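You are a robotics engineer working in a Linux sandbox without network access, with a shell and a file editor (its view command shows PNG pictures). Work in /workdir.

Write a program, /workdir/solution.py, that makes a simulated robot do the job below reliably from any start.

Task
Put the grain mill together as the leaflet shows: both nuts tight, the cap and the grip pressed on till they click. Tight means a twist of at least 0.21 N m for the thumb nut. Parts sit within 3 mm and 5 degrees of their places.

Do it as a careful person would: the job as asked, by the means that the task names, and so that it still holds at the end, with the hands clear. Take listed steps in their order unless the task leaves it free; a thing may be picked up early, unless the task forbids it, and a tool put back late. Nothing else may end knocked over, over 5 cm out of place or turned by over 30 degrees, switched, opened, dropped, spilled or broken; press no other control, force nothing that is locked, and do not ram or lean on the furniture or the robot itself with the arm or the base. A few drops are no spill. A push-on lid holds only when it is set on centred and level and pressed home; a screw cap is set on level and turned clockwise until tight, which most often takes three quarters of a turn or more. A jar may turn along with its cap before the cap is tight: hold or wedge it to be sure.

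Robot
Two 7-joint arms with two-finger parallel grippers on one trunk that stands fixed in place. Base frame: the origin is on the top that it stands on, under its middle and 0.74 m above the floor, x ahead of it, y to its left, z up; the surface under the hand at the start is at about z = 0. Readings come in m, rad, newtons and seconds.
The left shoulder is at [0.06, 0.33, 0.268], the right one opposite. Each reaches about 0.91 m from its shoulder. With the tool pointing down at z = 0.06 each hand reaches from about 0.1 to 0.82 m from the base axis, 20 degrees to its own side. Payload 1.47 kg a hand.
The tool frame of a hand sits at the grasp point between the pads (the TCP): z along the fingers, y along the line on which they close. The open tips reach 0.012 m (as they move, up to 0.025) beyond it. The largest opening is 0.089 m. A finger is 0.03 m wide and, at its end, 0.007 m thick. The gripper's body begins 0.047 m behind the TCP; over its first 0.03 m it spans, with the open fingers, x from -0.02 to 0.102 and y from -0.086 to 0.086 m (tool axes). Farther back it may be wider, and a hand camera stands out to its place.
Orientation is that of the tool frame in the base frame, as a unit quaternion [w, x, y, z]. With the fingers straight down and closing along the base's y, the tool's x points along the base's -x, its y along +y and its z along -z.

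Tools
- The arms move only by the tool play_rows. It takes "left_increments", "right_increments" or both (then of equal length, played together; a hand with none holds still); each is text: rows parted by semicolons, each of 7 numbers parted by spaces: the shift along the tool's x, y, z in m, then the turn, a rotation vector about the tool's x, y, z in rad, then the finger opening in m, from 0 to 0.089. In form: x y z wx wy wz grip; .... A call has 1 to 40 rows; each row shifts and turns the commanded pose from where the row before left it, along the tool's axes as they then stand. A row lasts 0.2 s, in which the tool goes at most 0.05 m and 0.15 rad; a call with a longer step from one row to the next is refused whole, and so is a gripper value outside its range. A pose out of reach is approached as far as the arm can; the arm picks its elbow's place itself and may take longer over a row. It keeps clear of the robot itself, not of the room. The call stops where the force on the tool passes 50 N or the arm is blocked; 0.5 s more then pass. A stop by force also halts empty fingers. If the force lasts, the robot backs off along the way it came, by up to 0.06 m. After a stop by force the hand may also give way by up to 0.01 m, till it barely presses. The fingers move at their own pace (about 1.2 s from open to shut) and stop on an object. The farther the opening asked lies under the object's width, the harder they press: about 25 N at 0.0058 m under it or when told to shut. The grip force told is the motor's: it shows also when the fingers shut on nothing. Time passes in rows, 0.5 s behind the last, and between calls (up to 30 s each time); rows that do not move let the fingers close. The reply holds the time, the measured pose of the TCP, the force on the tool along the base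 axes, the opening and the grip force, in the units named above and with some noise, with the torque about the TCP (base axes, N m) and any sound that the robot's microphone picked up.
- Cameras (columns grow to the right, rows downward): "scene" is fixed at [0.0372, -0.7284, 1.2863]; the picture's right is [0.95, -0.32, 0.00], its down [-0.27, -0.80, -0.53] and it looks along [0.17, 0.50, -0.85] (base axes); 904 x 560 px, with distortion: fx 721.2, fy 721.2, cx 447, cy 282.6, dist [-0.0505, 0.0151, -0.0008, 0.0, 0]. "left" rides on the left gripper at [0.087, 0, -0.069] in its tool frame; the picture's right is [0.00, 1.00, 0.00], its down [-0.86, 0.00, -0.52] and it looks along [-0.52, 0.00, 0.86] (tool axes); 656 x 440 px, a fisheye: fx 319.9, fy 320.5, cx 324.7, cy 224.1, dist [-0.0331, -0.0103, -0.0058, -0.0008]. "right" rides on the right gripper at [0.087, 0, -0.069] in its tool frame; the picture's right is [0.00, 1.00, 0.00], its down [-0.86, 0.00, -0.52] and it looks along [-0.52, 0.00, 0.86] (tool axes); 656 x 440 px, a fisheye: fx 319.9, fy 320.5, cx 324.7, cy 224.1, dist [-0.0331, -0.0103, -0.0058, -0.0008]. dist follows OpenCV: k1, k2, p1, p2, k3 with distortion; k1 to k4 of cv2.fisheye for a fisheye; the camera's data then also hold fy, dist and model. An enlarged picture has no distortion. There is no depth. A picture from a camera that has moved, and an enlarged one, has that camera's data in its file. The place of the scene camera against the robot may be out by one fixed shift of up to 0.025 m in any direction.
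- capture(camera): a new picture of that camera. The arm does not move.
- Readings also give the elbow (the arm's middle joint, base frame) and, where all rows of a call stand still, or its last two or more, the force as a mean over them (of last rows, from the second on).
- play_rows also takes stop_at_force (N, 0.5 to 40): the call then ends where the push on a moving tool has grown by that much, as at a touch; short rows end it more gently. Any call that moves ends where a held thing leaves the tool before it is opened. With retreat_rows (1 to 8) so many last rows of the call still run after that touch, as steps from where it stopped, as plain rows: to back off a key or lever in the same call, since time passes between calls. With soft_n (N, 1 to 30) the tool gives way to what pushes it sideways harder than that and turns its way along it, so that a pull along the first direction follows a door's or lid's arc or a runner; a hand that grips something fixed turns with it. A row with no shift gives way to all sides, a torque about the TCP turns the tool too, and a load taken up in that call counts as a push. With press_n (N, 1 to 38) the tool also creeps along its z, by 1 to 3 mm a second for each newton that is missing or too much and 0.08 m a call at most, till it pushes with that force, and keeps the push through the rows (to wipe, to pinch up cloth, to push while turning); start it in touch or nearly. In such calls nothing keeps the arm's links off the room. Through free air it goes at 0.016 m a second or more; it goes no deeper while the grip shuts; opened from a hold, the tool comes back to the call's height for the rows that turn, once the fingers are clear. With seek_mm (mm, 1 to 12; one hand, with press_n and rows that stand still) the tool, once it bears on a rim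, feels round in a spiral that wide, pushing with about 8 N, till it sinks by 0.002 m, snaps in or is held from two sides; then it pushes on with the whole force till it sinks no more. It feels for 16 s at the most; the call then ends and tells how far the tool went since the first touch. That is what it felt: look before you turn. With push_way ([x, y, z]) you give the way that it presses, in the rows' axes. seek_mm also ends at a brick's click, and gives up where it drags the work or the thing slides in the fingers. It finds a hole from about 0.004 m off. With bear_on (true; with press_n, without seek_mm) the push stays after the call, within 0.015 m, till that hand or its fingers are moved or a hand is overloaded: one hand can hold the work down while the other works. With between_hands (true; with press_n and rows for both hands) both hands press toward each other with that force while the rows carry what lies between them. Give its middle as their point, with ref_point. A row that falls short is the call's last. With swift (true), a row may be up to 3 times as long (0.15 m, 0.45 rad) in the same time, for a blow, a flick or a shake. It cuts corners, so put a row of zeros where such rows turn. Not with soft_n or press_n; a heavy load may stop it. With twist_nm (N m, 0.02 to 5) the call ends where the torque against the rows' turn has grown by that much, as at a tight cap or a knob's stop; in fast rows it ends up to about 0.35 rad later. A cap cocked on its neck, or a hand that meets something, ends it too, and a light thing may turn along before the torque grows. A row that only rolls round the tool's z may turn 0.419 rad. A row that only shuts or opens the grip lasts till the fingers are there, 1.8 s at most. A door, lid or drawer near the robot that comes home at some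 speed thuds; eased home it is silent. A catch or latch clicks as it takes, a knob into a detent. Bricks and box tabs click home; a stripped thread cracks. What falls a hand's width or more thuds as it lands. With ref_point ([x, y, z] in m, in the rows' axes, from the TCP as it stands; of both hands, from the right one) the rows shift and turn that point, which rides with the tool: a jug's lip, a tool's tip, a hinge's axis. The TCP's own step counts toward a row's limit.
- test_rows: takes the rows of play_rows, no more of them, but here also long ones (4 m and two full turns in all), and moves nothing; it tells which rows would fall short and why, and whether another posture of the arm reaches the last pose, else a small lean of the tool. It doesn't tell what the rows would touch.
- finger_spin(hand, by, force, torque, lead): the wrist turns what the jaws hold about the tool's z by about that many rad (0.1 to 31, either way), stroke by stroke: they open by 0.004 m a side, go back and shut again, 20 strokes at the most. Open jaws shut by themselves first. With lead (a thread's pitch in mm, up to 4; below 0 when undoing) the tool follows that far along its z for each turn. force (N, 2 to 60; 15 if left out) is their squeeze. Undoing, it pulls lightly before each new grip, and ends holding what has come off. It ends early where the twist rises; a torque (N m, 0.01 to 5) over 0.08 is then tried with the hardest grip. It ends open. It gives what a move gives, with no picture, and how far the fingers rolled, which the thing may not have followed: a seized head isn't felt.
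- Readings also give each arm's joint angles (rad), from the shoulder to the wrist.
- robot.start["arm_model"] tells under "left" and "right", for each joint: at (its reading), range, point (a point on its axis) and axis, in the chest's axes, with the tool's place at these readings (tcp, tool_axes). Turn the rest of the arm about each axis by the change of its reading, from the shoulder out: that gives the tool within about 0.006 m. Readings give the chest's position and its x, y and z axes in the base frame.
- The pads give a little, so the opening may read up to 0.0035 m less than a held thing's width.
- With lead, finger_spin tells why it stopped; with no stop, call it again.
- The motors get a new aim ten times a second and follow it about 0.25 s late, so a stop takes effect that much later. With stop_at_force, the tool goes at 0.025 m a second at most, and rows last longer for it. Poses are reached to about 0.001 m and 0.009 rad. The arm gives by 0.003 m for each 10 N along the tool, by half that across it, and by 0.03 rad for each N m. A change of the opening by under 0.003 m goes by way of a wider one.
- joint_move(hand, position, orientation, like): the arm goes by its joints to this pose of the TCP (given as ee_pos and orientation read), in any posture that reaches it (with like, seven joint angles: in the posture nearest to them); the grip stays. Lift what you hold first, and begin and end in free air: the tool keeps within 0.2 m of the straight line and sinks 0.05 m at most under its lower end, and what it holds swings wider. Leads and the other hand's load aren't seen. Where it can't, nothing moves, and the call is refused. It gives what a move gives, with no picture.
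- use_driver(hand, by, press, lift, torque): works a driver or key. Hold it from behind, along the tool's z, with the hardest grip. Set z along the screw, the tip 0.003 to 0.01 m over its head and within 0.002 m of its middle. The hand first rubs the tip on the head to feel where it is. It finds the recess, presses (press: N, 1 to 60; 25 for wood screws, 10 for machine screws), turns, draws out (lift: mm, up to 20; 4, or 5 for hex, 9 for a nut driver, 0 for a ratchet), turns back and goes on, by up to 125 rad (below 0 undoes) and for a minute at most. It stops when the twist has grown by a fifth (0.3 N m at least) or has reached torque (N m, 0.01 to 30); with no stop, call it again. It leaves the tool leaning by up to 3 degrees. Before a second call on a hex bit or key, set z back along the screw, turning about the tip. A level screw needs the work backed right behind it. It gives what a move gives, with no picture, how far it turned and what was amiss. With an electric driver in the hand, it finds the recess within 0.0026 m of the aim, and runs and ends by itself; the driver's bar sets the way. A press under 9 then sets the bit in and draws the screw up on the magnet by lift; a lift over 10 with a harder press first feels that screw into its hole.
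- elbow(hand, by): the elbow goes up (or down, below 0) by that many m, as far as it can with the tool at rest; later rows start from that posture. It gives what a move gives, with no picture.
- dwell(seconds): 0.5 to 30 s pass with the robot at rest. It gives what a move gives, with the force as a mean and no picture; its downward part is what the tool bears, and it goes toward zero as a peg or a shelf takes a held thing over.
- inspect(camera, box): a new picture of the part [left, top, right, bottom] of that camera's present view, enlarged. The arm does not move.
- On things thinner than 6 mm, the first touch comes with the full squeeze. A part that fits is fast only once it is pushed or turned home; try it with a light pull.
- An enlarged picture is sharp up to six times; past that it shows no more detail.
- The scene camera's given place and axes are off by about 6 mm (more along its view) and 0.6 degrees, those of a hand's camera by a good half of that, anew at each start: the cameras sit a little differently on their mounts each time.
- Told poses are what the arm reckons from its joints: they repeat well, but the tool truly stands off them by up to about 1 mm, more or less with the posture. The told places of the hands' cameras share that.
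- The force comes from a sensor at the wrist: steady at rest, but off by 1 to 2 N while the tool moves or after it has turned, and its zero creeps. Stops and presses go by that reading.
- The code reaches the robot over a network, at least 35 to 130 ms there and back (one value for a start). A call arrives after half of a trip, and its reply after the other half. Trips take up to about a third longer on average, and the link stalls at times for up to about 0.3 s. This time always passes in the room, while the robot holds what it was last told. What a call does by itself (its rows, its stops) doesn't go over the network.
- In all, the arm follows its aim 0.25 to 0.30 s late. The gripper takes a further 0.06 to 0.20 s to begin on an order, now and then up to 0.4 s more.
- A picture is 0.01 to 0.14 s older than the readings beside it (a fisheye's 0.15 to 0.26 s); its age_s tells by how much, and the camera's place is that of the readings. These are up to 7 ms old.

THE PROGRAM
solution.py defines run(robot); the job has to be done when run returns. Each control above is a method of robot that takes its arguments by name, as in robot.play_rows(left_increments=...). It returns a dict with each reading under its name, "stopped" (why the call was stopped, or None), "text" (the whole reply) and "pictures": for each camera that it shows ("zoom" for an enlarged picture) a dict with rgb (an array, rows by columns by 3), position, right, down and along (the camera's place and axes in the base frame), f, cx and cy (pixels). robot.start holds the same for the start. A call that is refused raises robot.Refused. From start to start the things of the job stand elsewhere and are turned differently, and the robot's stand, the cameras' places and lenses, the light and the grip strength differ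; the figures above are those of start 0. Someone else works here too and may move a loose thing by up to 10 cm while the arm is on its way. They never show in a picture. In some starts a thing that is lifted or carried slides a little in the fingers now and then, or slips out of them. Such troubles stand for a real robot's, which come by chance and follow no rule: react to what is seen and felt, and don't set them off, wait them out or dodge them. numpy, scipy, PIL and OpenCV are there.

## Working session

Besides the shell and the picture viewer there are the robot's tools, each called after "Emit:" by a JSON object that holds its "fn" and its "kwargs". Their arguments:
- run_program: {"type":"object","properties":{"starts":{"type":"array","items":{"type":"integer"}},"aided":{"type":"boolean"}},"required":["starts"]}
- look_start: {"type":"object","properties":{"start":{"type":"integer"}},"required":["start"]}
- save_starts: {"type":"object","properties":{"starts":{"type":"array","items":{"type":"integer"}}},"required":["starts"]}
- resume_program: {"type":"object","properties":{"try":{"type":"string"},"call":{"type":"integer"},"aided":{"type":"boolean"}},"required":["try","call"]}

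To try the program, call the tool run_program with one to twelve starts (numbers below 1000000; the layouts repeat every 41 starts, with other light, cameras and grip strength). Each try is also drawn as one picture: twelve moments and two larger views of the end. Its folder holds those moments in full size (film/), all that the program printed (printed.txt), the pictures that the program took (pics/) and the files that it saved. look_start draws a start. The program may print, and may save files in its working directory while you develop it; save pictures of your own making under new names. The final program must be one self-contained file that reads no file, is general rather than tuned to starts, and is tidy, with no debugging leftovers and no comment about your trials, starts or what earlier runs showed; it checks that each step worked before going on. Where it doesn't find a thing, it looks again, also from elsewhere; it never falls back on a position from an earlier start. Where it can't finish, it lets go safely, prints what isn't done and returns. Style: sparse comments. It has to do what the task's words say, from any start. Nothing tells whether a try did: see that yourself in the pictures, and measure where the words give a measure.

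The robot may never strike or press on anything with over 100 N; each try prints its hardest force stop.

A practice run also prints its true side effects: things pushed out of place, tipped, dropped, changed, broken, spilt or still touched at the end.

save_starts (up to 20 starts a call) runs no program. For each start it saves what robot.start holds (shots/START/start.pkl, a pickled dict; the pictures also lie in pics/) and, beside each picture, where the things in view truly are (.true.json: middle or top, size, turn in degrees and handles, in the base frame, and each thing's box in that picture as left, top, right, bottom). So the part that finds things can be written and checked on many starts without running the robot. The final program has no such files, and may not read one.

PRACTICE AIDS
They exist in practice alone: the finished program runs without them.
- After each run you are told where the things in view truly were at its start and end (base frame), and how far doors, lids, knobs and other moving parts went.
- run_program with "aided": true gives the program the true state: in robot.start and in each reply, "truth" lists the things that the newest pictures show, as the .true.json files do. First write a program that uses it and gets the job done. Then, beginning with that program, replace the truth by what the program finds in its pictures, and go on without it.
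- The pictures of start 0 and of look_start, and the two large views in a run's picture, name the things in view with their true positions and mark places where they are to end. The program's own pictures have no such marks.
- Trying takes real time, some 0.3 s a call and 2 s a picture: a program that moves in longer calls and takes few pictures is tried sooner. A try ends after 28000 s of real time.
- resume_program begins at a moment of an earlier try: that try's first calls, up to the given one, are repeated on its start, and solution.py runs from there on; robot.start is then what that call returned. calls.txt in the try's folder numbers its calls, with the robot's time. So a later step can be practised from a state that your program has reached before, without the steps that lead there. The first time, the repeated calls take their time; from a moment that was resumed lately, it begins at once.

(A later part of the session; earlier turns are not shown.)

```bash
cd /workdir && cat src/d_vision.py src/e_kin.py src/f_arm.py
```

```text
# ---------------------------------------------------------------- vision

def ramp(values, low, high):
    return np.clip((values - low) / (high - low), 0, 1)


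def colour_cast(rgb):
    """The camera's tint, taken from the grey table and walls."""
    log = np.log(rgb[:300:2, 80:-80:2].reshape(-1, 3) + 16.0)
    log -= log.mean(1, keepdims=True)
    cast = np.median(log, axis=0)
    for share in (70, 55, 40):
        away = norm(log - cast, axis=1)
        cast = np.median(log[away <= np.percentile(away, share)], axis=0)
    return cast


class View:
    """A hand camera's picture, with the pose of the hand that took it."""

    def __init__(self, picture, arm):
        self.arm, self.tool, self.fingers = arm, arm.pose.copy(), gripper(round(arm.width))
        self.lens = picture
        self.load = [(arm.load.shape, arm.pose @ arm.hold)] if arm.load else []
        self.size = np.array(picture['rgb'].shape[1::-1])
        self.log = cv2.GaussianBlur(np.log(picture['rgb'].astype(np.float32) + 16), (0, 0), 0.8)
        self.grain = max(0.012, 1.5 * float(np.median(norm(self.log[2::4, ::4] - self.log[:-2:4, ::4], axis=2))))

    @property
    def camera(self):
        return self.tool @ self.arm.mount

    def pixels(self, points):
        return project(self.lens, apply(inv(self.camera), points))

    def edges(self, shape, pose, blockers=()):
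        """The edge points and tangents of shape that this picture can show, in the shape's frame."""
        eye = self.camera[:3, 3]
        points, tangents, seen = shape.outline(apply(inv(pose), eye))
        world = apply(pose, points)
        uv = self.pixels(world)
        seen = seen & ((uv > 4) & (uv < self.size - 5)).all(1)
        load = [held for held in self.load if held[0] is not shape]
        for solid, place in ((shape, pose), (self.fingers, self.tool), *load, *blockers):
            back = inv(place)
            seen &= ~solid.hides(apply(back, eye), apply(back, world), 0.25 if solid is not self.fingers else -0.3)
        seen = np.flatnonzero(seen)
        if abs(pose[2, 2]) < 0.5:  # rims seen edge-on: points on the same spot count once
            seen = seen[np.unique((uv[seen] * norm(eye - pose[:3, 3]) / self.lens['f'] / 3).round(), True, axis=0)[1]]
        return points[seen], tangents[seen]

    def steps(self, uv, normals, reach):
        """Offsets (px) and strengths of the changes of colour across each edge point."""
        along = np.arange(-reach - 2, reach + 3)
        grid = uv[:, None] + along[:, None] * normals[:, None]
        side = normals[:, None, ::-1] * (1, -1)
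        profile = np.mean([sample(self.log, grid + k * side) for k in (-3, -1.5, 0, 1.5, 3)], axis=0)
        slope = norm(profile[:, 2:] - profile[:, :-2], axis=2) / 2
        a, b, c = slope[:, :-2], slope[:, 1:-1], slope[:, 2:]
        peak = (b >= a) & (b > c)
        offsets = along[2:-2] + peak * 0.5 * (a - c) / np.minimum(a - 2 * b + c, -1e-9)
        return offsets, peak * b * b / (b * b + self.grain ** 2)

    def tint(self, colour, log):
        """How much each pixel has the named colour, 0 to 1."""
        red, green, blue = np.moveaxis(log - self.arm.cast, -1, 0)
        a, b = red - green, green - blue
        if colour == 'wood':
            return ramp(a, 0.06, 0.12) * ramp(b, 0.06, 0.12) * ramp(b - 2.2 * a, 0.2, 0.05)
        if colour == 'brass':
            return ramp(b - 1.5 * a, 0.03, 0.15) * ramp(a, -0.12, -0.04) * ramp(b, 0.08, 0.2)
        if colour == 'red':
            return ramp(a - 2 * abs(b), 0.1, 0.25)
        if colour == 'green':
            return ramp(-a, 0.08, 0.16)
        neutral = ramp(np.hypot(a, b), 0.25, 0.15)
        if colour == 'black':
            return neutral * ramp(np.median(self.log[::8, ::8, 1]) - green, 0.05, 0.4)
        return neutral if colour in ('grey', 'steel') else np.ones_like(a)

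    def colour_match(self, colour, points):
        points = points[~self.fingers.hides(self.arm.mount[:3, 3], apply(inv(self.tool), points))]
        return float(self.tint(colour, sample(self.log, self.pixels(points)[None])).mean()) if len(points) else 0.5


def project(lens, points):
    across = np.maximum(norm(points[..., :2], axis=-1, keepdims=True), 1e-9)
    angle = np.arctan2(across, points[..., 2:])
    if lens.get('model') == 'fisheye':
        bent = angle * np.polyval([*lens['dist'][::-1], 1], np.minimum(angle, 1.1) ** 2)
    else:
        bent = np.tan(np.minimum(angle, 1.5))
    return points[..., :2] * (bent / across) * (lens['f'], lens.get('fy', lens['f'])) + (lens['cx'], lens['cy'])


def sample(image, uv):
    return cv2.remap(image, uv.astype(np.float32), None, cv2.INTER_LINEAR, borderMode=cv2.BORDER_REPLICATE)


def search(view, part, poses, reach, cell, count=3):
    """Slides each of the poses over the table by up to reach; gives the best (score, pose) pairs."""
    eye, centre = view.camera[:3, 3], part.focus(poses[0])
    wide, radius = reach > 60, norm((apply(poses[0], part.shape.hull) - centre)[:, :2], axis=1).max()
    margin = int(1.3 * radius / cell) + 4 + (0 if wide else int(20 / cell))
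    span = np.arange(-margin - int(reach / cell), margin + int(reach / cell) + 1) * cell
    plane = centre + np.stack(np.broadcast_arrays(span[None], span[:, None], 0), -1)
    coarse = cell * view.lens['f'] / norm(centre - eye)
    patch = sample(cv2.GaussianBlur(view.log, (0, 0), max(0.3, 0.35 * coarse)), view.pixels(plane))
    gy, gx = np.gradient(patch, axis=(0, 1))
    energy = (gx * gx + gy * gy).sum(2) + 0.06 ** 2
    colour = part.hue(poses[0])
    hue = view.tint(colour, patch)
    if wide and colour in ('steel', 'brass'):  # metal gleams
        gleam = ramp(cv2.morphologyEx(patch[..., 1], cv2.MORPH_TOPHAT, np.ones((int(20 / cell),) * 2)), 0.05, 0.3)
        hue = hue * gleam if colour == 'steel' else np.maximum(hue, 0.7 * gleam)
    field = np.dstack([(gx * gx - gy * gy).sum(2) / energy, 2 * (gx * gy).sum(2) / energy, hue]).astype(np.float32)

    def flatten(points):
        flat = points if wide else eye + (points - eye) * (centre[2] - eye[2]) / (points[:, 2:] - eye[2])
        return (flat - centre)[:, :2] / cell + margin

    best, which = -9.0, 0
    for index, pose in enumerate(poses):
        if wide and not upright(pose):
            above = apply(inv(pose), centre + (0, 0, 1000))
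            points, tangents, seen = part.shape.outline(above)
            seen &= ~part.shape.hides(above, points) & (abs(tangents @ pose[2, :3]) < 0.6)
            points, tangents, probes = points[seen], tangents[seen], part.probes
        elif wide:
            level = abs(part.shape.points[:, 2] - part.face) < 4.5
            points, tangents = part.shape.points[level], part.shape.tangents[level]
            probes = part.probes[abs(part.probes[:, 2] - part.face) < 15]
        else:
            (points, tangents), probes = view.edges(part.shape, pose), part.probes
        at = flatten(apply(pose, points))
        tx, ty = unit(flatten(apply(pose, points + 0.1 * tangents)) - at).T
        kernel = np.zeros((2 * margin + 1, 2 * margin + 1, 3), np.float32)
        for where, values in ((at, np.c_[ty * ty - tx * tx, -2 * tx * ty, 0 * tx]),
                              (flatten(apply(pose, probes)), np.tile((0, 0, 1), (len(probes), 1)))):
            inside = (abs(where - margin) < margin).all(1)
            u, v = where[inside].round().astype(int).T
            np.add.at(kernel, (v, u), values[inside] * 0.5 / max(8, len(u)))
        score = cv2.matchTemplate(field, kernel, cv2.TM_CCORR)
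        best, which = np.maximum(best, score), np.where(score > best, index, which)
    found = []
    for _ in range(count):
        v, u = np.unravel_index(best.argmax(), best.shape)
        found.append((float(best[v, u]), shift(span[u + margin], span[v + margin]) @ poses[which[v, u]]))
        cv2.circle(best, (int(u), int(v)), int((max(20, 0.4 * radius) if wide else 3) / cell) + 1, -9.0, -1)
    return found


def contrast(views, bright, dark, offsets):
    """The offset at which the bright points stand out most against the dark ones, with its score."""
    score = 0
    for view in views:
        a, b = (sample(view.log, view.pixels(offsets[:, None] + p)) - view.arm.cast for p in (bright, dark))
        score = score + np.tanh(4 * (a.min(2) - b.min(2))).mean(1) / len(views)
    return score.max(), offsets[score.argmax()]


def adjust(sights, model, spread, widths):
    """Least squares on edges. sights: (view, points, tangents); model(values) gives each sight's pose in
    its camera; spread: how far each value is expected to stray from 0; widths: search widths in mm.
    Gives the values and, for each sight, the share of its edges that were met."""
    values, spread = np.zeros(len(spread)), np.asarray(spread, float)
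    free = np.flatnonzero(spread)
    for width in widths:
        poses = model(values)
        nudged = [model(values + 0.01 * np.eye(len(values))[i]) for i in free]
        H, g, shares = np.diag(spread[free] ** -2.0), -values[free] / spread[free] ** 2, []
        for k, (view, points, tangents) in enumerate(sights):
            local = apply(poses[k], points)
            uv = project(view.lens, local)
            normals = unit(project(view.lens, apply(poses[k], points + 0.1 * tangents)) - uv)[:, ::-1] * (1, -1)
            scale = view.lens['f'] / np.median(local[:, 2])
            sigma = max(width * scale, 1.0)
            offsets, strengths = view.steps(uv, normals, int(2.5 * sigma) + 1)
            weights = strengths * np.exp(-0.5 * (offsets / sigma) ** 2)
            error, weight = offsets[np.arange(len(uv)), weights.argmax(1)], weights.max(1)
            J = np.array([((project(view.lens, apply(n[k], points)) - uv) * normals).sum(1) / 0.01 for n in nudged])
            trust = weight / max(sigma, 0.3 * scale) ** 2
            H, g = H + (J * trust) @ J.T, g + (J * trust) @ error
            shares.append(float(weight.mean()))
        values[free] += np.linalg.solve(H, g)
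    return values, shares


def narrowing(width):
    return np.r_[np.geomspace(width, 0.2, 8), 0.2, 0.2]


def fit(views, shape, pose, spread, width=1.5, pivot=None, blockers=(), play=0.0):
    """Moves pose till the shape's edges meet the pictures'. spread counts in the frame pivot;
    play is how far the views may disagree."""
    pivot = shift(*pose[:3, 3]) if pivot is None else pivot
    sights = [(view, *view.edges(shape, pose, blockers)) for view in views]
    sights = [sight for sight in sights if len(sight[1]) >= 10]
    if not sights:
        return 0.0, pose
    before, after = [inv(sight[0].camera) @ pivot for sight in sights], inv(pivot) @ pose

    def model(values):
        moved = twist(values[:6]) @ after
        return [shift(*aside) @ camera @ moved for camera, aside in zip(before, values[6:].reshape(-1, 2))]

    values, shares = adjust(sights, model, np.r_[spread, np.full(2 * len(sights), play)], narrowing(width))
    return float(np.mean(shares)), pivot @ twist(values[:6]) @ after


def carve(views, part, pose):
    """Poses near pose, at any slope, in which the part stays within patches of its colour in all views."""
    middle, points = apply(pose, part.shape.middle), part.shape.cloud[::3] - part.shape.middle
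    fields = []
    for view in views:
        outside = (view.tint(part.colour, view.log) < 0.5).astype(np.uint8)
        scale = norm(view.camera[:3, 3] - middle) / view.lens['f']
        fields.append(cv2.GaussianBlur(cv2.distanceTransform(outside, cv2.DIST_L2, 5), (0, 0), 2) * float(scale))

    def misses(values, start):
        world = middle + apply(twist(values) @ start, points)
        return np.ravel([sample(field, view.pixels(world)[None]) for field, view in zip(fields, views)])

    def slopes(values, start):
        return np.transpose([misses(values + step, start) - misses(values - step, start) for step in np.eye(6) / 2])

    results = []
    for yaw, tip in itertools.product(range(0, 360, 45), ((0, 0), (90, 0), (-90, 0), (180, 0), SIDE)):
        start = turn(z=yaw) @ turn(*tip)
        result = least_squares(misses, np.zeros(6), slopes, loss='soft_l1', x_scale=20, max_nfev=25, args=(start,))
        results.append((result.cost, shift(*middle) @ twist(result.x) @ start @ shift(*-part.shape.middle)))
    return [pose for _, pose in sorted(results, key=lambda result: result[0])[:12]]


def best_of(results):
    return max(results, key=lambda result: result[0])


# ---------------------------------------------------------------- kinematics

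class Chain:
    """An arm's joints. All methods work on batches."""

    def __init__(self, start, side):
        model = start['arm_model'][side]
        chest = shift(*np.multiply(start['chest position'], 1000))
        self.at = np.array(model['at'])
        self.low, self.high = np.array(model['range']).T
        self.axes = unit(np.array(model['axis']))
        self.points = apply(chest, np.multiply(model['point'], 1000))
        self.tool = chest @ shift(*np.multiply(model['tcp'], 1000))
        self.tool[:3, :3] = np.transpose(model['tool_axes'])
        self.skews = np.array([np.cross(np.eye(3), a) for a in self.axes])
        self.shoulder = self.points[0]

    def links(self, q):
        d = (np.atleast_2d(q) - self.at)[:, :, None, None]
        steps = np.tile(np.eye(4), (len(d), 7, 1, 1))
        steps[..., :3, :3] += np.sin(d) * self.skews + (1 - np.cos(d)) * (self.skews @ self.skews)
        steps[..., :3, 3] = self.points - (steps[..., :3, :3] @ self.points[:, :, None])[..., 0]
        for i in range(1, 7):
            steps[:, i] = steps[:, i - 1] @ steps[:, i]
        return steps

    def forward(self, q):
        """The tool's pose, and each joint's point and axis."""
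        links = self.links(q)
        points = (links[..., :3, :3] @ self.points[:, :, None])[..., 0] + links[..., :3, 3]
        return links[:, 6] @ self.tool, points, (links[..., :3, :3] @ self.axes[:, :, None])[..., 0]

    def solve(self, poses, q, rounds=25, keep_swivel=True):
        """Joint angles near q for the poses, and how far (rad) they are from a limit; -1 if out of reach."""
        q = np.array(q, float)
        for _ in range(rounds):
            tool, points, axes = self.forward(q)
            spin = Rotation.from_matrix(poses[:, :3, :3] @ tool[:, :3, :3].transpose(0, 2, 1)).as_rotvec()
            error = np.c_[(poses[:, :3, 3] - tool[:, :3, 3]) / 300, spin]
            J = np.concatenate([np.cross(axes, tool[:, None, :3, 3] - points) / 300, axes], 2)
            J[:, 2] *= not keep_swivel
            step = (J @ np.linalg.solve(J.transpose(0, 2, 1) @ J + 1e-3 * np.eye(6), error[..., None]))[..., 0]
            q += step / np.maximum(1, abs(step).max(1, keepdims=True) / 0.4)
            q[:, 3] = q[:, 3].clip(0.5, 3.4)
        q[:, ::2] = wrap(q[:, ::2], 2 * np.pi)
        room = np.minimum(np.minimum(q - self.low, self.high - q).min(1), q[:, 3] - 0.6)
        return q, np.where(abs(error).max(1) < 2e-3, room, -1)

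    def postures(self, poses, swivel):
        """Elbow-up solutions with the third joint set to swivel."""
        sign = np.sign(self.axes[0, 2])
        wrist = poses[:, :3, 3] - 247 * poses[:, :3, 2] - self.shoulder
        bearing = np.arctan2(wrist[:, 1], wrist[:, 0])
        q = np.tile([0, -0.1, 0, 2.1, 0, 1.1, 0], (len(poses), 1))
        q[:, 0], q[:, 2] = sign * bearing - swivel, swivel
        q[:, 6] = sign * (bearing - np.arctan2(poses[:, 1, 1], poses[:, 0, 1]) - np.pi / 2)
        return self.solve(poses, q)


# ---------------------------------------------------------------- the arms

class Lost(Trouble):
    """A part is not where it was thought to be."""


# link, centre in the zero posture (from the right shoulder) and radius of the balls that fill an arm
LINK_BALLS = np.array([
    (0, 0, 0, 0, 56), (1, 0, 72, 0, 56), (1, 0, 72, 80, 55), (1, 0, 20, 150, 55), (2, 0, -10, 215, 54),
    (2, 10, -50, 265, 54), (2, 52, -72, 293, 52), (3, 52, 0, 293, 52), (3, 10, -72, 340, 50),
    (3, -25, -55, 390, 48), (3, -25, 0, 395, 50), (3, -25, 0, 465, 48), (4, -25, -30, 530, 38),
    (4, -25, -58, 580, 36), (4, -25, -52, 635, 46), (5, -25, 10, 635, 50), (5, -101, 0, 625, 48),
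    (5, -101, 0, 690, 45), (5, -101, 0, 725, 42)], float)
HAND_BALLS = np.array([(0, -45, -50, 45), (0, 45, -50, 45), (88, 0, -84, 24)], float)
BALL_RADII = np.r_[LINK_BALLS[:, 4], HAND_BALLS[:, 3]]


class Arm:
    """One arm: its readings, its camera and its plain moves."""

    def __init__(self, robot, side):
        self.robot, self.side, self.sign = robot, side, 1 if side == 'left' else -1
        self.chain = Chain(robot.start, side)
        self.load, self.grasp, self.hold, self.clamp, self.heard = None, None, None, None, ''
        self.read(robot.start)
        self.aim, self.grip, self.trail = self.pose.copy(), OPEN, []
        self.mount, self.base = MOUNT.copy(), None
        self.lens = robot.start['pictures'][side]
        self.cast = colour_cast(self.lens['rgb'])
        self.ball_links = np.r_[LINK_BALLS[:, 0].astype(int), 6, 6, 6]
        zero = self.chain.links(np.zeros(7))[0]
        centres = [apply(inv(zero[link]), self.chain.shoulder + centre * (1, -self.sign, 1))
                   for link, centre in zip(self.ball_links, LINK_BALLS[:, 1:4])]
        self.ball_centres = np.vstack([centres, apply(self.chain.tool, HAND_BALLS[:, :3])])

    def balls(self, q):
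        links = self.chain.links(q)[:, self.ball_links]
        return (links[..., :3, :3] @ self.ball_centres[:, :, None])[..., 0] + links[..., :3, 3]

    def read(self, reply):
        self.reply = reply
        self.pose = shift(*np.multiply(reply[self.side + '_ee_pos'], 1000))
        self.pose[:3, :3] = Rotation.from_quat(np.roll(reply[self.side + '_orientation'], -1)).as_matrix()
        self.q = np.array(reply[self.side + '_joint angles'])
        self.width = 1000 * reply[self.side + '_grip_width']
        self.force = np.array(reply[self.side + '_contact_force'])
        self.torque = reply[self.side + '_ft_torque'][2]
        self.heard += str(reply.get('heard', ''))

    def capture(self):
        time.sleep(0.2)
        return View(self.robot.capture(camera=self.side)['pictures'][self.side], self)

    def zoom(self, point, radius):
        local = apply(inv(self.pose @ self.mount), point)
        size = np.array(self.lens['rgb'].shape[1::-1])
        half = np.clip(self.lens['f'] * np.arctan2(radius, norm(local)), 40, size[0] / 2)
        half = np.minimum(half, size / 2)
        centre = project(self.lens, local).clip(half, size - half)
        time.sleep(0.2)
        box = [int(v) for v in (*(centre - half), *(centre + half))]
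        return View(self.robot.inspect(camera=self.side, box=box)['pictures']['zoom'], self)

    def arrive(self, aim):
        """Notes where a call has left the hand, and whether it still has its load."""
        miss, give = self.pose[:3, 3] - aim[:3, 3], 0.8 + 0.3 * norm(self.force)
        self.aim = shift(*miss - miss.clip(-give, give)) @ aim if norm(miss) < 5 else self.pose.copy()
        if self.load:
            self.load.pose = self.pose @ self.hold
            if abs(self.width - self.clamp) > 3 or 'left the tool' in str(self.reply['stopped']):
                self.load.pose = None
                self.load.lose()
                self.load = None
                raise Lost('it slipped out of the fingers')

    def rows(self, poses):
        steps = [inv(a) @ b for a, b in zip([self.aim, *poses], poses)]
        rows = [(*step[:3, 3] / 1000, *np.radians(rotvec(step)), self.grip / 1000) for step in steps]
        return {self.side + '_increments': ';'.join(' '.join(f'{value:.6f}' for value in row) for row in rows)}

    def line(self, goals, step):
        poses = [self.aim]
        for goal, length in zip(goals, np.broadcast_to(step, len(goals))):
            poses += between(poses[-1], goal, length)
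        return poses[1:]

    def reaches(self, *goals):
        return 'fall short' not in self.robot.test_rows(**self.rows(self.line(goals, 30)[:40]))['text']

    def play(self, poses, **options):
        """Plays one row to each pose. False if a touch that was waited for ended the call."""
        self.trail.append(self.aim)
        self.read(self.robot.play_rows(**self.rows(poses), **options))
        stopped = self.reply['stopped']
        if 'press_n' in options or stopped and 'twist_nm' in options:
            self.arrive(self.pose.copy())
        elif stopped:
            self.arrive(min([self.aim, *self.line(poses, 0.2)], key=lambda pose: norm(pose - self.pose)))
        else:
            self.arrive(poses[-1])
        short = 'out of reach' in self.reply['text'] and norm(self.pose - poses[-1]) > 5
        if short or (stopped and not options):
            raise Trouble(f'the {self.side} arm was held up')
        return not stopped

    def move(self, *goals, step=35.0, **options):
        poses = self.line(goals, step)
        first = (len(poses) - 1) % 40 + 1
        return all(self.play(poses[max(0, end - 40):end], **options) for end in range(first, len(poses) + 1, 40))

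    def retreat(self):
        """Goes back up the way it came down."""
        for pose in self.trail[::-1]:
            if pose[2, 3] > self.aim[2, 3] - 2 and norm(pose[:3, 3] - self.aim[:3, 3]) > 5:
                self.move(pose, step=12 if self.load else 25)
        self.trail = []

        self.grip = float(np.clip(opening, 0, OPEN))
        self.play([self.aim])

    def press(self, force, poses=None, **options):
        """Pushes straight down while it goes through the poses."""
        self.play(poses or [self.aim] * 4, press_n=force, push_way=(-self.aim[2, :3]).tolist(), **options)

    def roll(self, angle, step=22.0, pitch=0.0, **options):
        angles = np.linspace(0, angle, max(1, int(np.ceil(abs(angle) / step))) + 1)[1:]
        return self.play([self.aim @ shift(z=pitch * a / 360) @ turn(z=a) for a in angles], **options)

    def swing(self, pose, q):
        quaternion = np.roll(Rotation.from_matrix(pose[:3, :3]).as_quat(), 1)
        try:
            self.read(self.robot.joint_move(hand=self.side, position=(pose[:3, 3] / 1000).tolist(),
                                            orientation=quaternion.tolist(), like=q.tolist()))
        except self.robot.Refused:
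            return False
        self.trail = []
        self.arrive(self.pose.copy() if self.reply['stopped'] else pose)
        if self.reply['stopped']:
            raise Trouble(f'the {self.side} arm was held up')
        return True


def between(start, goal, step):
    """Poses along the straight way, at most step and 8 degrees apart."""
    way, spin = goal[:3, 3] - start[:3, 3], rotvec(inv(start) @ goal)
    n = int(max(1, np.ceil(norm(way) / step), np.ceil(norm(spin) / 8)))
    return [shift(*way * k) @ start @ turn(*spin * k) for k in np.arange(1, n + 1) / n]
```

```bash
cd /workdir && cat src/g_room.py
```

```text
# ---------------------------------------------------------------- the room

SWIVELS = np.array([0, 0.3, -0.3, 0.6, -0.6, 1, -1])
CRUISE = 275  # height of the tool between two places


def distances(points, obstacles, limit):
    """How far each point is from the nearest obstacle, up to limit."""
    nearest = np.full(len(points), float(limit))
    low, high = points.min(0), points.max(0)
    for shape, pose in obstacles:
        middle = apply(pose, shape.middle)
        if norm(middle - middle.clip(low, high)) < shape.radius + limit:
            local = (points - pose[:3, 3]) @ pose[:3, :3]
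            near = np.maximum(shape.low - local, local - shape.high).max(1) < nearest
            if near.any():
                nearest[near] = np.minimum(nearest[near], shape.distance(local[near]))
    return nearest


def robot_stand(arms):
    pole = Shape().drum(50, 0, 85).box((-135, 65), both(30), (80, 102))
    shapes = [pole.solid(np.vstack([ring(20, 100), ring(20, 900, -143)]))]
    for x, y, _ in (arm.chain.shoulder for arm in arms):
        shapes.append(Shape().drum(64, 0, 12, x, y).drum(48, 12, 215, x, y)
                      .box((x - 85, x), (y - 25, y + 25), (0, 70)))
    return [(shape, np.eye(4)) for shape in shapes]


def keep_out(arms):
    """The zones round its own stand into which the robot refuses to put a hand."""
    column, clamp = Shape().drum(68, 0, 180).drum(96, 180, 340), Shape().box((-145, 76), both(41), (70, 113))
    return [(clamp, np.eye(4)), *((column, shift(*arm.chain.shoulder[:2])) for arm in arms)]


def raised(pose, height):
    return shift(z=max(0.0, height - pose[2, 3])) @ pose


@dataclass(eq=False)
class Stance:
    """A way down to a piece of work: tool poses from the highest on, and the joint angles at the highest."""
    cost: float
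    arm: Arm
    leg: np.ndarray
    q: np.ndarray


def cheapest(stances):
    best = min(stances, key=lambda stance: stance.cost, default=None)
    if best is None or best.cost == np.inf:
        raise Trouble('no free way to it')
    return best


class Room:
    """What stands where, and the arms' ways among it."""

    def __init__(self, robot):
        self.arms = [Arm(robot, side) for side in ('left', 'right')]
        self.mill, self.rack = make_mill(), make_rack()
        self.parts = [make_drawer(), make_bush(), make_bed(), make_spindle(), make_runner(), make_worm(),
                      make_case(), make_hopper(), *map(make_pillar, RODS), make_bridge(), *map(make_nut, RODS),
                      make_crank(), make_cap(), make_grip()]
        self.fixtures, self.keep_out = robot_stand(self.arms), keep_out(self.arms)
        self.corner, self.random = np.array([2000.0, 2000.0]), np.random.default_rng(0)
        self.active, self.stance, self.dead_ends = self.arms[0], None, []

    def part(self, name):
        return next(part for part in self.parts if part.name == name)

    def seat(self, part):
        crank = self.part('crank')
        swung = heading(crank.pose) - heading(self.mill.pose) if part.name == 'crank grip' and crank.fitted else 0
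        return self.mill.pose @ turn(z=swung) @ part.seat

    def on_course(self, part, pose):
        """True if the part, at this pose, is on its seat or has begun to go onto it."""
        if part.seat is None:
            return False
        x, y, z = (inv(self.seat(part)) @ pose)[:3, 3]
        if part.name == 'meal drawer':
            return abs(x) < 6 and -105 < y < 5 and abs(z) < 5
        return np.hypot(x, y) < 6 and -5 < z < part.gates[0] + 3 and lean(pose) < 10

    def assembly(self):
        return [self.mill, *(part for part in self.parts if part.fitted)]

    def loose(self):
        held = [arm.load for arm in self.arms]
        return [part for part in self.parts if part.pose is not None and not part.fitted and part not in held]

    def obstacles(self, *ignored):
        ignored += tuple(arm.load for arm in self.arms)
        return self.fixtures + [(thing.shape, thing.pose) for thing in (self.mill, self.rack, *self.parts)
                                if thing.pose is not None and thing not in ignored]

    def floor(self, point):
        """The height of the table, rack or mill under the point."""
        heights = np.array([0, 8, DECK])
        ground = [(thing.shape, thing.pose) for thing in (self.mill, self.rack) if thing.pose is not None]
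        return heights[np.sum(distances(corners(*point[:2, None], (4, 50)), ground, 1) < 0)]

    def other(self, arm):
        return self.arms[arm is self.arms[0]]

    def rest(self, arm):
        """Where the arm waits while the other one works."""
        x, y, _ = arm.chain.shoulder
        out = min(250 * arm.sign, self.corner[1] - 160 - y)
        pose = hand_at((x + 210, y + out, 460 - 0.25 * abs(out)), 180)
        return Stance(0, arm, pose[None], arm.chain.postures(pose[None], 0)[0][0])

    def hand_gaps(self, tools, cloud, obstacles, limit=15):
        points = np.vstack([apply(tool, cloud) for tool in tools])
        return distances(points, obstacles, limit).reshape(len(tools), -1).min(1)

    def arm_gaps(self, arm, q, other_q):
        """For each posture, the gap between the arm's links and all else."""
        balls, others = arm.balls(q), self.other(arm).balls(other_q)[0]
        gaps = distances(balls[:, 2:-3].reshape(-1, 3), self.obstacles(), 130).reshape(len(balls), -1)
        gaps = np.minimum(gaps, balls[:, 2:-3, 2]) - BALL_RADII[2:-3]
        mutual = norm(balls[:, :, None] - others, axis=3) - BALL_RADII - BALL_RADII[:, None]
        own = norm(balls[:, 14:, None] - balls[:, None, :4], axis=3) - BALL_RADII[:4] - BALL_RADII[14:, None]
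        return np.min([gaps.min(1), mutual.min((1, 2)) - 10, own.min((1, 2)) - 35], axis=0)

    def stances(self, arm, legs, costs=0.0):
        """For each leg, the best posture in which the arm can follow it."""
        legs, costs = np.array(legs), np.zeros(len(legs)) + costs
        for tried in self.dead_ends:
            apart = norm((legs[:, -1] - tried.leg[-1]) * (60, 60, 60, 1), axis=(1, 2))
            costs += 8 * ramp(apart, 60, 20) * (tried.arm is arm)
        stances = [Stance(np.inf, arm, leg, None) for leg in legs]
        open_legs = np.flatnonzero(costs < np.inf)
        if not len(open_legs):
            return stances
        poses, swivel = np.repeat(legs[open_legs], len(SWIVELS), 0), np.tile(SWIVELS, len(open_legs))
        waiting = self.rest(self.other(arm)).q
        q, slack = arm.chain.postures(poses[:, -1], swivel)
        gap = self.arm_gaps(arm, q, waiting)
        rising = list(poses.swapaxes(0, 1))[-2::-1]
        if len(rising) > 1:
            rising[-1:] = np.linspace(*rising[-2:], 4)[1:]
        for pose in rising:
            lower, (q, more) = q, arm.chain.solve(pose, q, 10, keep_swivel=False)
            smooth = (abs(q - lower).max(1) < 2) & (abs(q - lower)[:, 4] < 0.9) & (abs(q[:, 4]) < 2)
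            slack = np.minimum(slack, np.where(smooth, more, -1))
            gap = np.minimum(gap, self.arm_gaps(arm, q, waiting))
        wrist = poses[:, -1, :2, 3] - 247 * poses[:, -1, :2, 2] - arm.chain.shoulder[:2]
        cost = (1.5 * abs(swivel) + 0.15 * abs(q[:, 6]) + 4 * ramp(slack, 0.6, 0.1) + 4 * ramp(gap, 60, 10)
                + 3 * ramp(abs(norm(wrist, axis=1) - 390), 80, 350) + 4 * ramp(abs(q[:, :5:2]), 1.3, 2.5).sum(1))
        cost = np.where((slack > 0.08) & (gap > 10), cost, np.inf).reshape(len(open_legs), -1)
        for i, row, postures in zip(open_legs, cost, q.reshape(len(open_legs), -1, 7)):
            stances[i] = Stance(costs[i] + row.min(), arm, legs[i], postures[row.argmin()])
        return stances

    def crowding(self, leg, opening, obstacles):
        """The cost of the hand's nearness to the obstacles along a leg."""
        cloud, obstacles = gripper(opening).cloud, obstacles + self.keep_out
        tools = (tool for upper, lower in zip(leg[-2::-1], leg[::-1]) for tool in between(lower, upper, 6))
        tool, least = leg[-1], 12 * (apply(leg[-1], cloud)[:, 2].min() > 0.3)
        while tool is not None and least > 0.3:
            gap = self.hand_gaps([tool], cloud, obstacles, 50)[0]
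            tool, least = next(itertools.islice(tools, max(0, int(gap / 6)), None), None), min(least, gap)
        return 8 * ramp(least, 12, 0) ** 2 if least > 0.3 else np.inf

    def screened(self, hand, point, obstacles):
        """True if something stands between the hand's camera and the point."""
        return distances(np.linspace(apply(hand, MOUNT[:3, 3]), point, 40), obstacles, 1).min() < 0

    def scraping(self, leg, cloud, obstacles):
        """The same for a held part, which may touch things where the leg ends."""
        tools = [tool for upper, lower in zip(leg, leg[1:]) for tool in between(upper, lower, 18)]
        gaps = self.hand_gaps(tools, cloud, obstacles, 30)
        least = gaps.min() + max(0, 2 - gaps[-1])
        cost = 3 * ramp(gaps.min(), 8, 0) + 3 * ramp(gaps[0], 30, 10) + 20 * ramp(least, 1.5, -0.5)
        return cost if least > -0.5 else np.inf

    def sweep(self, arm, start, goal):
        """Tool poses and joint angles of an even move of the joints."""
        count = int((abs(goal - start) * (1, 1, 1, 1, 0.6, 0.6, 0.25)).max() / 0.06) + 3
        q = np.linspace(start, goal, count)
        return arm.chain.forward(q)[0], q

    def clearances(self, arm, q):
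        """For each posture in mid-air, the gaps round the hand, round the columns and round the links."""
        tools, cloud = arm.chain.forward(q)[0], gripper(round(arm.width)).cloud[::4]
        if arm.load:
            cloud = np.vstack([cloud, apply(arm.hold, arm.load.shape.cloud[::3])])
        low = (tools[:, 2, :3] @ cloud.T).min(1) + tools[:, 2, 3]
        return np.array([np.minimum(self.hand_gaps(tools, cloud, self.obstacles(), 40), low - 70),
                         self.hand_gaps(tools, cloud, self.keep_out, 25) + 15,
                         self.arm_gaps(arm, q, self.other(arm).q)])

    def passable(self, arm, start, goal):
        clearances = self.clearances(arm, self.sweep(arm, start, goal)[1])
        return all(gaps.min() > min(25, gaps[0] - 3, gaps[-1] - 3) for gaps in clearances)

    def route(self, arm, goal, detour=False):
        """Postures to pass on the way to goal: the shortest free path through a cloud of random ones."""
        if not detour and self.passable(arm, arm.q, goal):
            return []
        blend = self.random.uniform(-0.4, 1.4, (500, 1)).clip(0, 1)
        vias = arm.q + blend * (goal - arm.q) + self.random.normal(0, (0.6, 0.4, 0.4, 0.4, 0.3, 0.3, 0.3), (500, 7))
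        vias = vias.clip(arm.chain.low + 0.15, arm.chain.high - 0.15)
        nodes = np.vstack([arm.q, goal, vias[(self.clearances(arm, vias) > 35).all(0) & (vias[:, 3] > 0.8)][:70]])
        lengths = (norm(nodes[:, None] - nodes, axis=2) + 0.5) ** 1.2
        lengths[0, 1] = lengths[1, 0] = np.inf
        free = functools.lru_cache(None)(lambda a, b: self.passable(arm, nodes[a], nodes[b]))
        for _ in range(600):
            following, path = dijkstra(lengths, indices=1, return_predecessors=True)[1], [0]
            while following[path[-1]] >= 0:
                path.append(following[path[-1]])
            blocked = [edge for edge in zip(path, path[1:]) if not free(*edge)]
            if path[-1] == 1 and not blocked:
                return nodes[path[1:-1]]
            for a, b in blocked:
                lengths[a, b] = lengths[b, a] = np.inf
        raise Trouble(f'the {arm.side} arm finds no way')

    def swing(self, arm, goal, pose=None, splits=4):
        """Moves by the joints, in pieces short enough for the tool to keep near a straight line."""
        tools, q = self.sweep(arm, arm.q, goal)
        way = tools[:, :3, 3]
        bulge = norm(way - np.linspace(way[0], way[-1], len(way)), axis=1).max()
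        straight = bulge < 130 and way[:, 2].min() > way[[0, -1], 2].min() - 30
        if straight and arm.swing(tools[-1] if pose is None else pose, goal):
            return True
        halves = (q[len(q) // 2], None), (goal, pose)
        return splits > 0 and all(self.swing(arm, *half, splits - 1) for half in halves)

    def travel(self, stance):
        arm = stance.arm
        if abs(arm.q - stance.q).max() < 0.1 and norm(arm.pose[:3, 3] - stance.leg[0][:3, 3]) < 3:
            return
        for attempt in range(4):
            route = self.route(arm, stance.q, attempt > 0)
            if all(self.swing(arm, q) for q in route) and self.swing(arm, stance.q, stance.leg[0]):
                return
            arm.move(shift(z=30 * (arm.aim[2, 3] < 420)) @ arm.aim, stop_at_force=8)
        raise Trouble(f'the {arm.side} arm cannot go there')

    def go(self, stance):
        """Brings the stance's arm to the top of its leg, with the other one out of the way."""
        self.travel(self.rest(self.other(stance.arm)))
        self.active, self.stance = stance.arm, stance
        self.dead_ends.append(stance)
        self.travel(stance)
        if len(stance.leg) > 2 and not stance.arm.reaches(*stance.leg[1:], *stance.leg[1::-1]):
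            raise Trouble('the hand cannot get there')
        return self.dead_ends.pop().arm
```

```bash
cd /workdir && cat src/h_eyes.py
```

```text
# ---------------------------------------------------------------- finding things

RACK_PLACES = {'spindle': [shift(-85, 0, 10)], 'pillar': [shift(0, 0, 8), shift(75, 0, 8)],
               'bridge bar': [shift(0, 60, 20)]}
LIKELY, SURE = 0.35, 0.58  # scores of a fit: the share of a part's edges that the picture shows


def promising(part, score):
    """Whether a fit is worth a closer look. A part that leans on something fits badly at first."""
    return score > (0.2 if part.strayed and part.vivid else LIKELY)


class Eyes:
    """Finds and measures things with the hand cameras."""

    def __init__(self, room):
        self.room, self.maybes = room, []

    def find_mill(self):
        room, mill = self.room, self.room.mill
        views = [View(arm.lens, arm) for arm in room.arms]
        for x, arm in itertools.product((330, 230, 430, None), room.arms):
            guesses = [search(view, mill, [mill.lying(300, 0, yaw) for yaw in range(-98, -81, 4)], 250, 2.5, 1)[0]
                       for view in views]
            score, guess = best_of(guesses)
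            if score > 0.5:
                mill.pose = best_of([fit([view], mill.shape, guess, (9, 9, 0, 0, 0, 2), 3) for view in views])[1]
                return self.find_surroundings(views)
            if x:
                room.travel(cheapest(room.stances(arm, [[hand_at((x, 130 * arm.sign, 400))]])))
                views.append(arm.capture())
        raise Trouble('the base of the mill was not found')

    def find_surroundings(self, views):
        """The two walls show as dark lines at the table's edge, the leaflet by its white margin."""
        room, origin = self.room, self.room.mill.pose[:3, 3]
        for axis, (out, along) in enumerate(itertools.permutations(np.eye(3)[:2])):
            line = np.arange(50, 400, 15)[:, None] * along
            offsets = origin + np.arange(330, 750, 4)[:, None] * out
            foot = contrast(views, np.vstack([line + 25 * out, line - 25 * out]), np.vstack([line, line]), offsets)[1]
            room.corner[axis] = foot[axis] - 15
            room.fixtures.append((Shape().box((0, 500), both(1500), (0, 1500)),
                                  shift(*room.corner[axis] * out) @ turn(z=90 * axis)))
        margins = [Shape().frame((-grow, 305 + grow), both(214 + grow), 0, 12).points for grow in (-4, 7)]
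        offsets = origin + corners(np.arange(120, 290, 5), np.arange(-420, -40, 5), (0,))
        stands = [turn(z=yaw) @ turn(y=-59) for yaw in range(-12, 13, 3)]
        _, foot, stand = best_of([(*contrast(views, *(apply(stand, m) for m in margins), offsets), stand)
                                  for stand in stands])
        room.fixtures.append((Shape().box((0, 315), both(224), (-150, 5)), shift(*foot) @ stand))

    def calibrate(self, arm):
        """Finds how the camera sits on the hand, from views of the mill's base from four sides."""
        room, mill = self.room, self.room.mill
        deck, views = apply(mill.pose, (0, 0, DECK)), []
        for yaw, tilt in ((45, 0), (135, 0), (225, 0), (315, 0), (0, 32)):
            hands = [(hand_at(deck, yaw + more, tilt), abs(more) / 15) for more in range(-45, 46, 15)]
            legs = [[hand @ shift(z=-back) for back in (230, 170)] for hand, _ in hands]
            costs = [cost + room.crowding(leg, OPEN, room.obstacles()) for leg, (_, cost) in zip(legs, hands)]
            with contextlib.suppress(Trouble):
                stance = cheapest(room.stances(arm, legs, costs))
                views.append(room.go(stance).zoom(deck + (0, 0, 30), 130))
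                if yaw in (135, 315):
                    arm.move(stance.leg[1])
                    views.append(arm.zoom(deck + (0, 0, 30), 130))
        self.align(arm, views)

    def align(self, arm, views):
        mill, seen = self.room.mill, []
        level = mill.lying(*mill.pose[:2, 3], heading(mill.pose))
        for view in views:
            guess = search(view, mill, [mill.pose @ turn(z=a) for a in (-1.5, 0, 1.5)], 25, 1.2, 1)[0][1]
            score, pose = fit([view], mill.shape, guess, (5, 5, 4, 1, 1, 2), 2)
            if score > 0.4:
                seen.append((view, inv(view.camera) @ pose))
        marks = corners(both(60), both(40), (DECK, 150))
        spread = (5, 5, 9, 0.6, 0.6, 0.6, 9, 9, 0.3, 0.03, 0.03, 2)

        def misses(v):
            gaps = [apply(view.tool @ MOUNT @ twist(v[:6]) @ local, marks) - apply(level @ twist(v[6:]), marks)
                    for view, local in seen]
            return np.r_[np.ravel(gaps), v / spread]

        def model(v):
            mount, base = MOUNT @ twist(rough[:6] + v[:6]), level @ twist(rough[6:] + v[6:12])
            return [inv(view.tool @ twist(w) @ mount) @ base for view, w in zip(views, v[12:].reshape(-1, 6))]

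        if len(seen) < 4:
            raise Trouble(f'the {arm.side} camera could not be calibrated')
        rough = least_squares(misses, np.zeros(12), loss='soft_l1').x
        arm.mount = MOUNT @ twist(rough[:6])
        sights = [(view, *view.edges(mill.shape, level @ twist(rough[6:]))) for view in views]
        play = [np.repeat((0.15, 0.03), 3) * (1 if lean(view.tool) > 170 else 3) for view in views]
        values = rough + adjust(sights, model, np.r_[spread, np.ravel(play)], narrowing(1))[0][:12]
        arm.mount, mill.pose = MOUNT @ twist(values[:6]), level @ twist(values[6:])
        arm.base = mill.pose

    def look_at(self, point, distance=300.0, side=None):
        """Brings a hand over the point, the camera toward side if one is asked for."""
        room, obstacles, stances = self.room, self.room.obstacles(), []
        legs, costs = [], []
        for yaw, tilt in itertools.product(range(0, 360, 30), (0, -15, -35, 15)):
            hand = hand_at(point, yaw, tilt) @ shift(z=-distance)
            ray = np.linspace(apply(hand, MOUNT[:3, 3]), point, 20)[:-4]
            cost = room.crowding([hand], OPEN, obstacles) + abs(tilt + 5) / 15
            cost += 5 * (distances(ray, obstacles, 9).min() < 8) + (0 if side is None else abs(wrap(yaw - side)) / 30)
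            legs.append([hand])
            costs.append(cost)
        for arm in room.arms:
            stances += [s for s in room.stances(arm, legs, costs) if s.cost < np.inf]
        for stance in sorted(stances, key=lambda s: s.cost + 0.4 * norm(s.q - s.arm.q))[:3]:
            with contextlib.suppress(Trouble):
                return room.go(stance)
        raise Trouble('no hand can look there')

    def judge(self, views, part, guess, width=1.0, propped=False):
        """Fits a loose part that lies flat or is propped up by something. Gives a score and its pose."""
        tip = 1.0 if part.name in RACK_PLACES else 0.1
        spread = (3, 3, 3, 3, 3, 9) if propped else (3, 3, 0.4, tip, tip, 9)
        pivot = guess if lean(guess) < 5 else shift(*part.focus(guess))
        play = 0.4 * (len(views) > 1)
        score, pose = fit(views, part.shape, guess, spread, width, pivot, self.room.obstacles(part), play)
        for weight, (colour, points) in [(0.6, (part.hue(pose), part.probes))] + [(0.5, part.mark)] * bool(part.mark):
            score *= 1 - weight + weight * max(view.colour_match(colour, apply(pose, points)) for view in views)
        return score, pose

    def examine(self, view, part, guess):
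        """The best pose of the part near the guess, in any heading."""
        cell = float(np.clip(part.shape.radius / 45, 0.4, 1.2))
        poses = [guess, *(pose for _, pose in search(view, part, part.spins(guess, 4 * cell), 10, cell))]
        poses += [pose @ turn(z=180) for pose in poses if part.period == 360 and lean(pose) < 5]
        return best_of([self.judge([view], part, pose, 2.5 * cell) for pose in poses])

    def grounded(self, view, part, pose, point):
        """Shifts the pose to where the part is seen at point and lies on what is under it."""
        middle, ray = apply(pose, part.shape.middle), view.camera[:3, 3] - point
        height = self.room.floor(point) + middle[2] - part.bottom(pose)
        return shift(*point + ray * (height - point[2]) / ray[2] - middle) @ pose

    def readings(self, view, part, guess):
        """Fits near the guess; for a part that has strayed, in each of the ways in which it can lie."""
        rests = part.rests if part.strayed and part.shape.radius < 60 else ()
        guesses = [guess, *(self.grounded(view, part, rest, apply(guess, part.shape.middle)) for rest in rests)]
        return [self.examine(view, part, pose) for pose in guesses]

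    def likeliest(self, views, part, results):
        """A fit counts for more if it rests on more edges."""
        def evidence(result):
            return (result[0] - LIKELY) * sum(len(view.edges(part.shape, result[1])[0]) for view in views) ** 0.5
        return max(results, key=evidence)

    def identify(self, arm, part, guess):
        view = self.close_up(arm, part, guess, 18)
        return self.likeliest([view], part, self.readings(view, part, guess))

    def triangulate(self, views, part, pose):
        """Fits a pose from the first view to all of them, at any height and slope if it does not lie flat."""
        middle = apply(pose, part.shape.middle)
        flat = self.grounded(views[0], part, part.flat(pose), middle)
        results = [self.judge(views, part, start, 1.5) for start in (flat, pose)]
        crowded = distances(apply(flat, part.shape.cloud), self.room.obstacles(part), 15).min() < 12
        if crowded and best_of(results)[0] < SURE + 0.1:
            score, propped = self.prop(views, part, pose)
            results.append((score - 0.05, propped))
        return best_of(results)

    def prop(self, views, part, pose):
        """Fits a part that leans on something: from guesses at many heights and slopes, then round the best."""
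        middle, centre = apply(pose, part.shape.middle), shift(*part.shape.middle)
        size, ray = part.shape.high - part.shape.low, unit(views[0].camera[:3, 3] - middle)
        axle = unit(np.cross(ray, pose[:3, np.argmax(size)]))
        starts = [shift(*middle + far * ray) @ turn(*pitch * axle) @ shift(*-middle) @ pose
                  for far in range(-8, 37, 4) for pitch in range(-20, 21, 5)]
        starts, results = starts + (carve(views, part, pose) if part.vivid else []), [(0.0, pose)]
        for _ in range(6):
            results += [self.judge(views, part, start, 2, True) for start in starts
                        if -6 < part.bottom(start) < self.room.floor(middle) + 28
                        and min(abs(lean(start) - lean(rest)) for rest in part.rests) < 60]
            steps = self.room.random.normal(0, (2, 2, 3, *14 * (size / size.max()) ** 0.8), (16, 6))
            starts = [best_of(results)[1] @ centre @ twist(step) @ inv(centre) for step in steps]
        return best_of(results)

    def verify(self, part, guess):
        """Looks from close by, and from three sides if the part has strayed. Gives a score and its pose."""
        distance = 200 + part.shape.radius / 2
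        arm = self.look_at(apply(guess, part.shape.middle), distance)
        views = [self.close_up(arm, part, guess, 18)]
        results, side = self.readings(views[0], part, guess), heading(arm.pose @ DOWN)
        score, pose = self.likeliest(views, part, results)
        if not part.strayed or not promising(part, score):
            return score, pose
        for further in (120, 240):
            arm = self.look_at(apply(pose, part.shape.middle), distance, side + further)
            views.append(self.close_up(arm, part, pose, 25))
        results = [self.triangulate(views, part, pose) for score, pose in results if promising(part, score)]
        return self.likeliest(views, part, results)

    def free(self, part, pose):
        """False where the part would stand inside something else."""
        others = self.room.obstacles(part, self.room.rack)
        core = part.shape.middle + 0.8 * (part.shape.cloud[::3] - part.shape.middle)
        return np.mean(distances(apply(pose, core), others, 1) < 0) < 0.25 or self.room.on_course(part, pose)

    def in_sight(self, arm, point, *ignored):
        """False if the point is outside the camera's view or behind something."""
        camera, size = arm.pose @ arm.mount, np.array(arm.lens['rgb'].shape[1::-1])
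        blockers = [*self.room.obstacles(*ignored), (gripper(round(arm.width)), arm.pose)]
        framed = (abs(project(arm.lens, apply(inv(camera), point)) - size / 2) < size / 2 - 15).all()
        return framed and distances(np.linspace(camera[:3, 3], point, 80)[12:], blockers, 1).min() > 0

    def slid(self, view, part, score, guess):
        """The best fit of a lying rod along the line of the guess, either way round."""
        starts = [guess @ shift(z=along) for along in range(-30, 31, 10)]
        starts += [spun(start, part.focus(start), 180) for start in starts]
        fitness, pose = best_of([self.judge([view], part, start, 3) for start in starts])
        return (score + fitness) / 2, pose

    def hints(self, view, part, centre, reach):
        """Scores and poses of what looks like the part from afar."""
        room, hints = self.room, []
        cell = float(np.clip(part.shape.radius / 25, 1.4, 1.8 if part.strayed else 2.5))
        for rest, level in itertools.product(part.rests, (0, DECK)) if part.strayed else [(part.rests[0], 0)]:
            rod, found = part.hue(rest) == 'steel', []
            poses = part.spins(shift(z=level) @ part.lying(*centre[:2], rest=rest), (2 if rod else 3.5) * cell)
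            for score, pose in search(view, part, poses, reach, cell, 14 if rod else 8):
                step = room.floor(part.focus(pose)) - level if part.strayed else 0
                pose = shift(z=step) @ pose
                if abs(step) < 10 and self.free(part, pose) and self.in_sight(view.arm, part.focus(pose), room.rack):
                    found.append(self.slid(view, part, score, pose) if rod else (score, pose))
            hints += sorted(found, key=lambda hint: -hint[0])[:5 if rod else 3]
        if part.strayed and part is next(other for other in room.parts if not other.fitted):
            hints += [(0.5, room.seat(part) @ shift(z=height)) for height in {0, *part.gates}]
        return hints + [(0.6, part.last)] * (part.last is not None)

    def scan(self, arm, centre, reach, wanted):
        """Searches round centre for those of the wanted things that have no pose."""
        view, doubts, known = arm.capture(), [], len(self.maybes)
        hints = [(score, part, pose) for part in wanted if part.pose is None
                 for score, pose in self.hints(view, part, centre, reach) if score > 0.45]
        for _, part, guess in sorted(hints, key=lambda hint: -hint[0]):
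            if part.pose is None and self.free(part, guess) and self.in_sight(arm, part.focus(guess), self.room.rack):
                score, pose = self.identify(arm, part, guess)
                if score > SURE and not part.strayed and self.free(part, pose):
                    self.settle(part, pose)
                elif promising(part, score):
                    doubts.append((score, part, pose))
        for _, part, guess in sorted(doubts, key=lambda doubt: -doubt[0])[:len(wanted) + 4]:
            checked = any(other is part and norm(part.focus(pose) - part.focus(guess)) < 12
                          for _, other, pose in self.maybes[known:])
            if part.pose is None and self.free(part, guess) and not checked:
                with contextlib.suppress(Trouble):
                    score, pose = self.verify(part, guess)
                    self.maybes.append((score, part, pose))
                    self.accept(SURE if part.strayed else SURE - 0.11)

    def accept(self, least):
        for score, part, pose in sorted(self.maybes, key=lambda maybe: -maybe[0]):
            if score > least and part.pose is None and self.free(part, pose):
                self.settle(part, pose)

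    def settle(self, thing, pose):
        thing.pose = shift(z=max(0, -thing.bottom(pose))) @ pose
        if thing is self.room.rack:
            for name, places in RACK_PLACES.items():
                for part, place in zip((p for p in self.room.parts if p.name == name), places):
                    part.pose = part.pose if part.fitted else pose @ place

    def survey(self, wanted, first=()):
        """Looks over the table, spot by spot and then again from other sides, till all wanted things are found."""
        x, y = self.room.mill.pose[:2, 3]
        spots = [(x + dx, y + dy) for dx, dy in ((20, -280), (-170, -160), (170, -40), (-170, 130), (10, 330),
                                                 (210, 250), (-180, 430), (-150, -450), (140, -450), (240, 450))]
        self.maybes = []
        for side, distance in ((None, 340), (180, 280), (90, 280), (0, 280)):
            for spot in (*first, *spots):
                if all(part.pose is not None for part in wanted):
                    return
                with contextlib.suppress(Trouble):
                    self.scan(self.look_at((*spot[:2], 0), distance, side), spot, 190, wanted)
            self.accept(SURE - 0.07)

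    def explore(self):
        room = self.room
        self.find_mill()
        for arm in room.arms:
            self.calibrate(arm)
        self.survey([room.rack, *(part for part in room.parts if part.name not in RACK_PLACES)])

    def review(self, spot):
        """Checks the loose parts round the spot, and searches for all that are missing."""
        room = self.room
        arm = self.look_at((*spot[:2], 0))
        for part in room.loose():
            if norm(part.pose[:2, 3] - spot[:2]) < 190 and self.in_sight(arm, part.focus(part.pose), part):
                try:
                    self.track(arm, part, SURE if part.strayed else LIKELY)
                except Lost:
                    part.lose()
        missing = [part for part in room.parts if part.pose is None]
        places = [part.last[:3, 3] for part in missing if part.last is not None]
        self.survey(missing, [spot, *(place for place in places if norm((place - spot)[:2]) > 80)])

    def close_up(self, arm, part, pose, margin=10.0):
        return arm.zoom(apply(pose, part.shape.middle), 1.1 * part.shape.radius + margin)

    def track(self, arm, part, least=LIKELY):
        """Measures a loose part anew, as it may have been moved."""
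        view = self.close_up(arm, part, part.pose, 15)
        results = [self.judge([view], part, part.pose, 1.5)]
        if results[0][0] < SURE + 0.1:
            results += [self.judge([view], part, shift(*way) @ part.pose, 1.5) for way in ring(2.5, 0, n=6)]
            results.append(self.examine(view, part, part.pose))
        score, pose = best_of(results)
        if score < least:
            raise Lost('it is no longer where it was')
        self.settle(part, part.nearest(pose, part.pose))

    def sight_load(self, arm, wide=True):
        """Measures how the part sits in the fingers: it may have slid down or swung round the pads."""
        part = arm.load
        view, pads = self.close_up(arm, part, arm.pose @ arm.hold), arm.pose @ shift(z=12)
        step = min(4.0, np.degrees(2.5 / norm(apply(arm.hold, part.shape.hull), axis=1).max()))

        def attempt(slide, swing, roll=0):
            start = pads @ shift(*slide) @ turn(roll, swing) @ shift(z=-12) @ arm.hold
            score, pose = fit([view], part.shape, start, (0.7, 0.3, 0.7, 0.3, 1.5, 1.0), 1.2, pads)
            return score - 0.03 * slide.any() - 0.015 * min(2, abs(swing) / step), pose

        drops, swings = np.arange(0, 10, 3)[:, None] * -arm.pose[2, :3], np.arange(-2, 3) * step
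        score, pose = best_of(itertools.starmap(attempt, itertools.product(drops, swings)))
        if wide and score < SURE:
            moves = [*itertools.product(corners(range(-15, 16, 3), (0,), range(0, 25, 3)), 2 * swings),
                     *itertools.product(drops, np.arange(-24, 25, 1.5 * step)),
                     *itertools.product(drops, swings, (-8, -4, 4, 8))]
            better, moved = best_of(itertools.starmap(attempt, moves))
            score, pose = best_of([(score, pose), (better - 0.05, moved)])
        if score > LIKELY:
            arm.hold = inv(arm.pose) @ pose
        return score

    def sight_mill(self, arm, views):
        """Measures where the mill, with all that is on it, stands by this arm's present reckoning."""
        room, mill = self.room, self.room.mill
        score, pose = fit(views, mill.shape, arm.base, (0.7, 0.7, 0.5, 0.05, 0.05, 0.2), 1.2,
                          arm.base @ shift(z=DECK), room.obstacles(mill))
        change = (pose if score > LIKELY + 0.05 else arm.base) @ inv(mill.pose)
        for thing in room.assembly():
            thing.pose = change @ thing.pose
        return score

    def sight_fitted(self, part, views, spread=(0.5, 0.5, 1.5, 1.5, 1.5, 3)):
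        spread = np.multiply(spread, (1, 1, 1, 1, 1, bool(part.period)))
        tilts = [np.eye(4)] + [turn(*way) for way in ring(1.1, 0, n=6) if part.name == 'spindle']
        score, pose = best_of([fit(views, part.shape, part.pose @ tilt, spread, 1.2, part.pose,
                                   self.room.obstacles(part)) for tilt in tilts])
        if score > LIKELY:
            part.pose = pose
        return score
```

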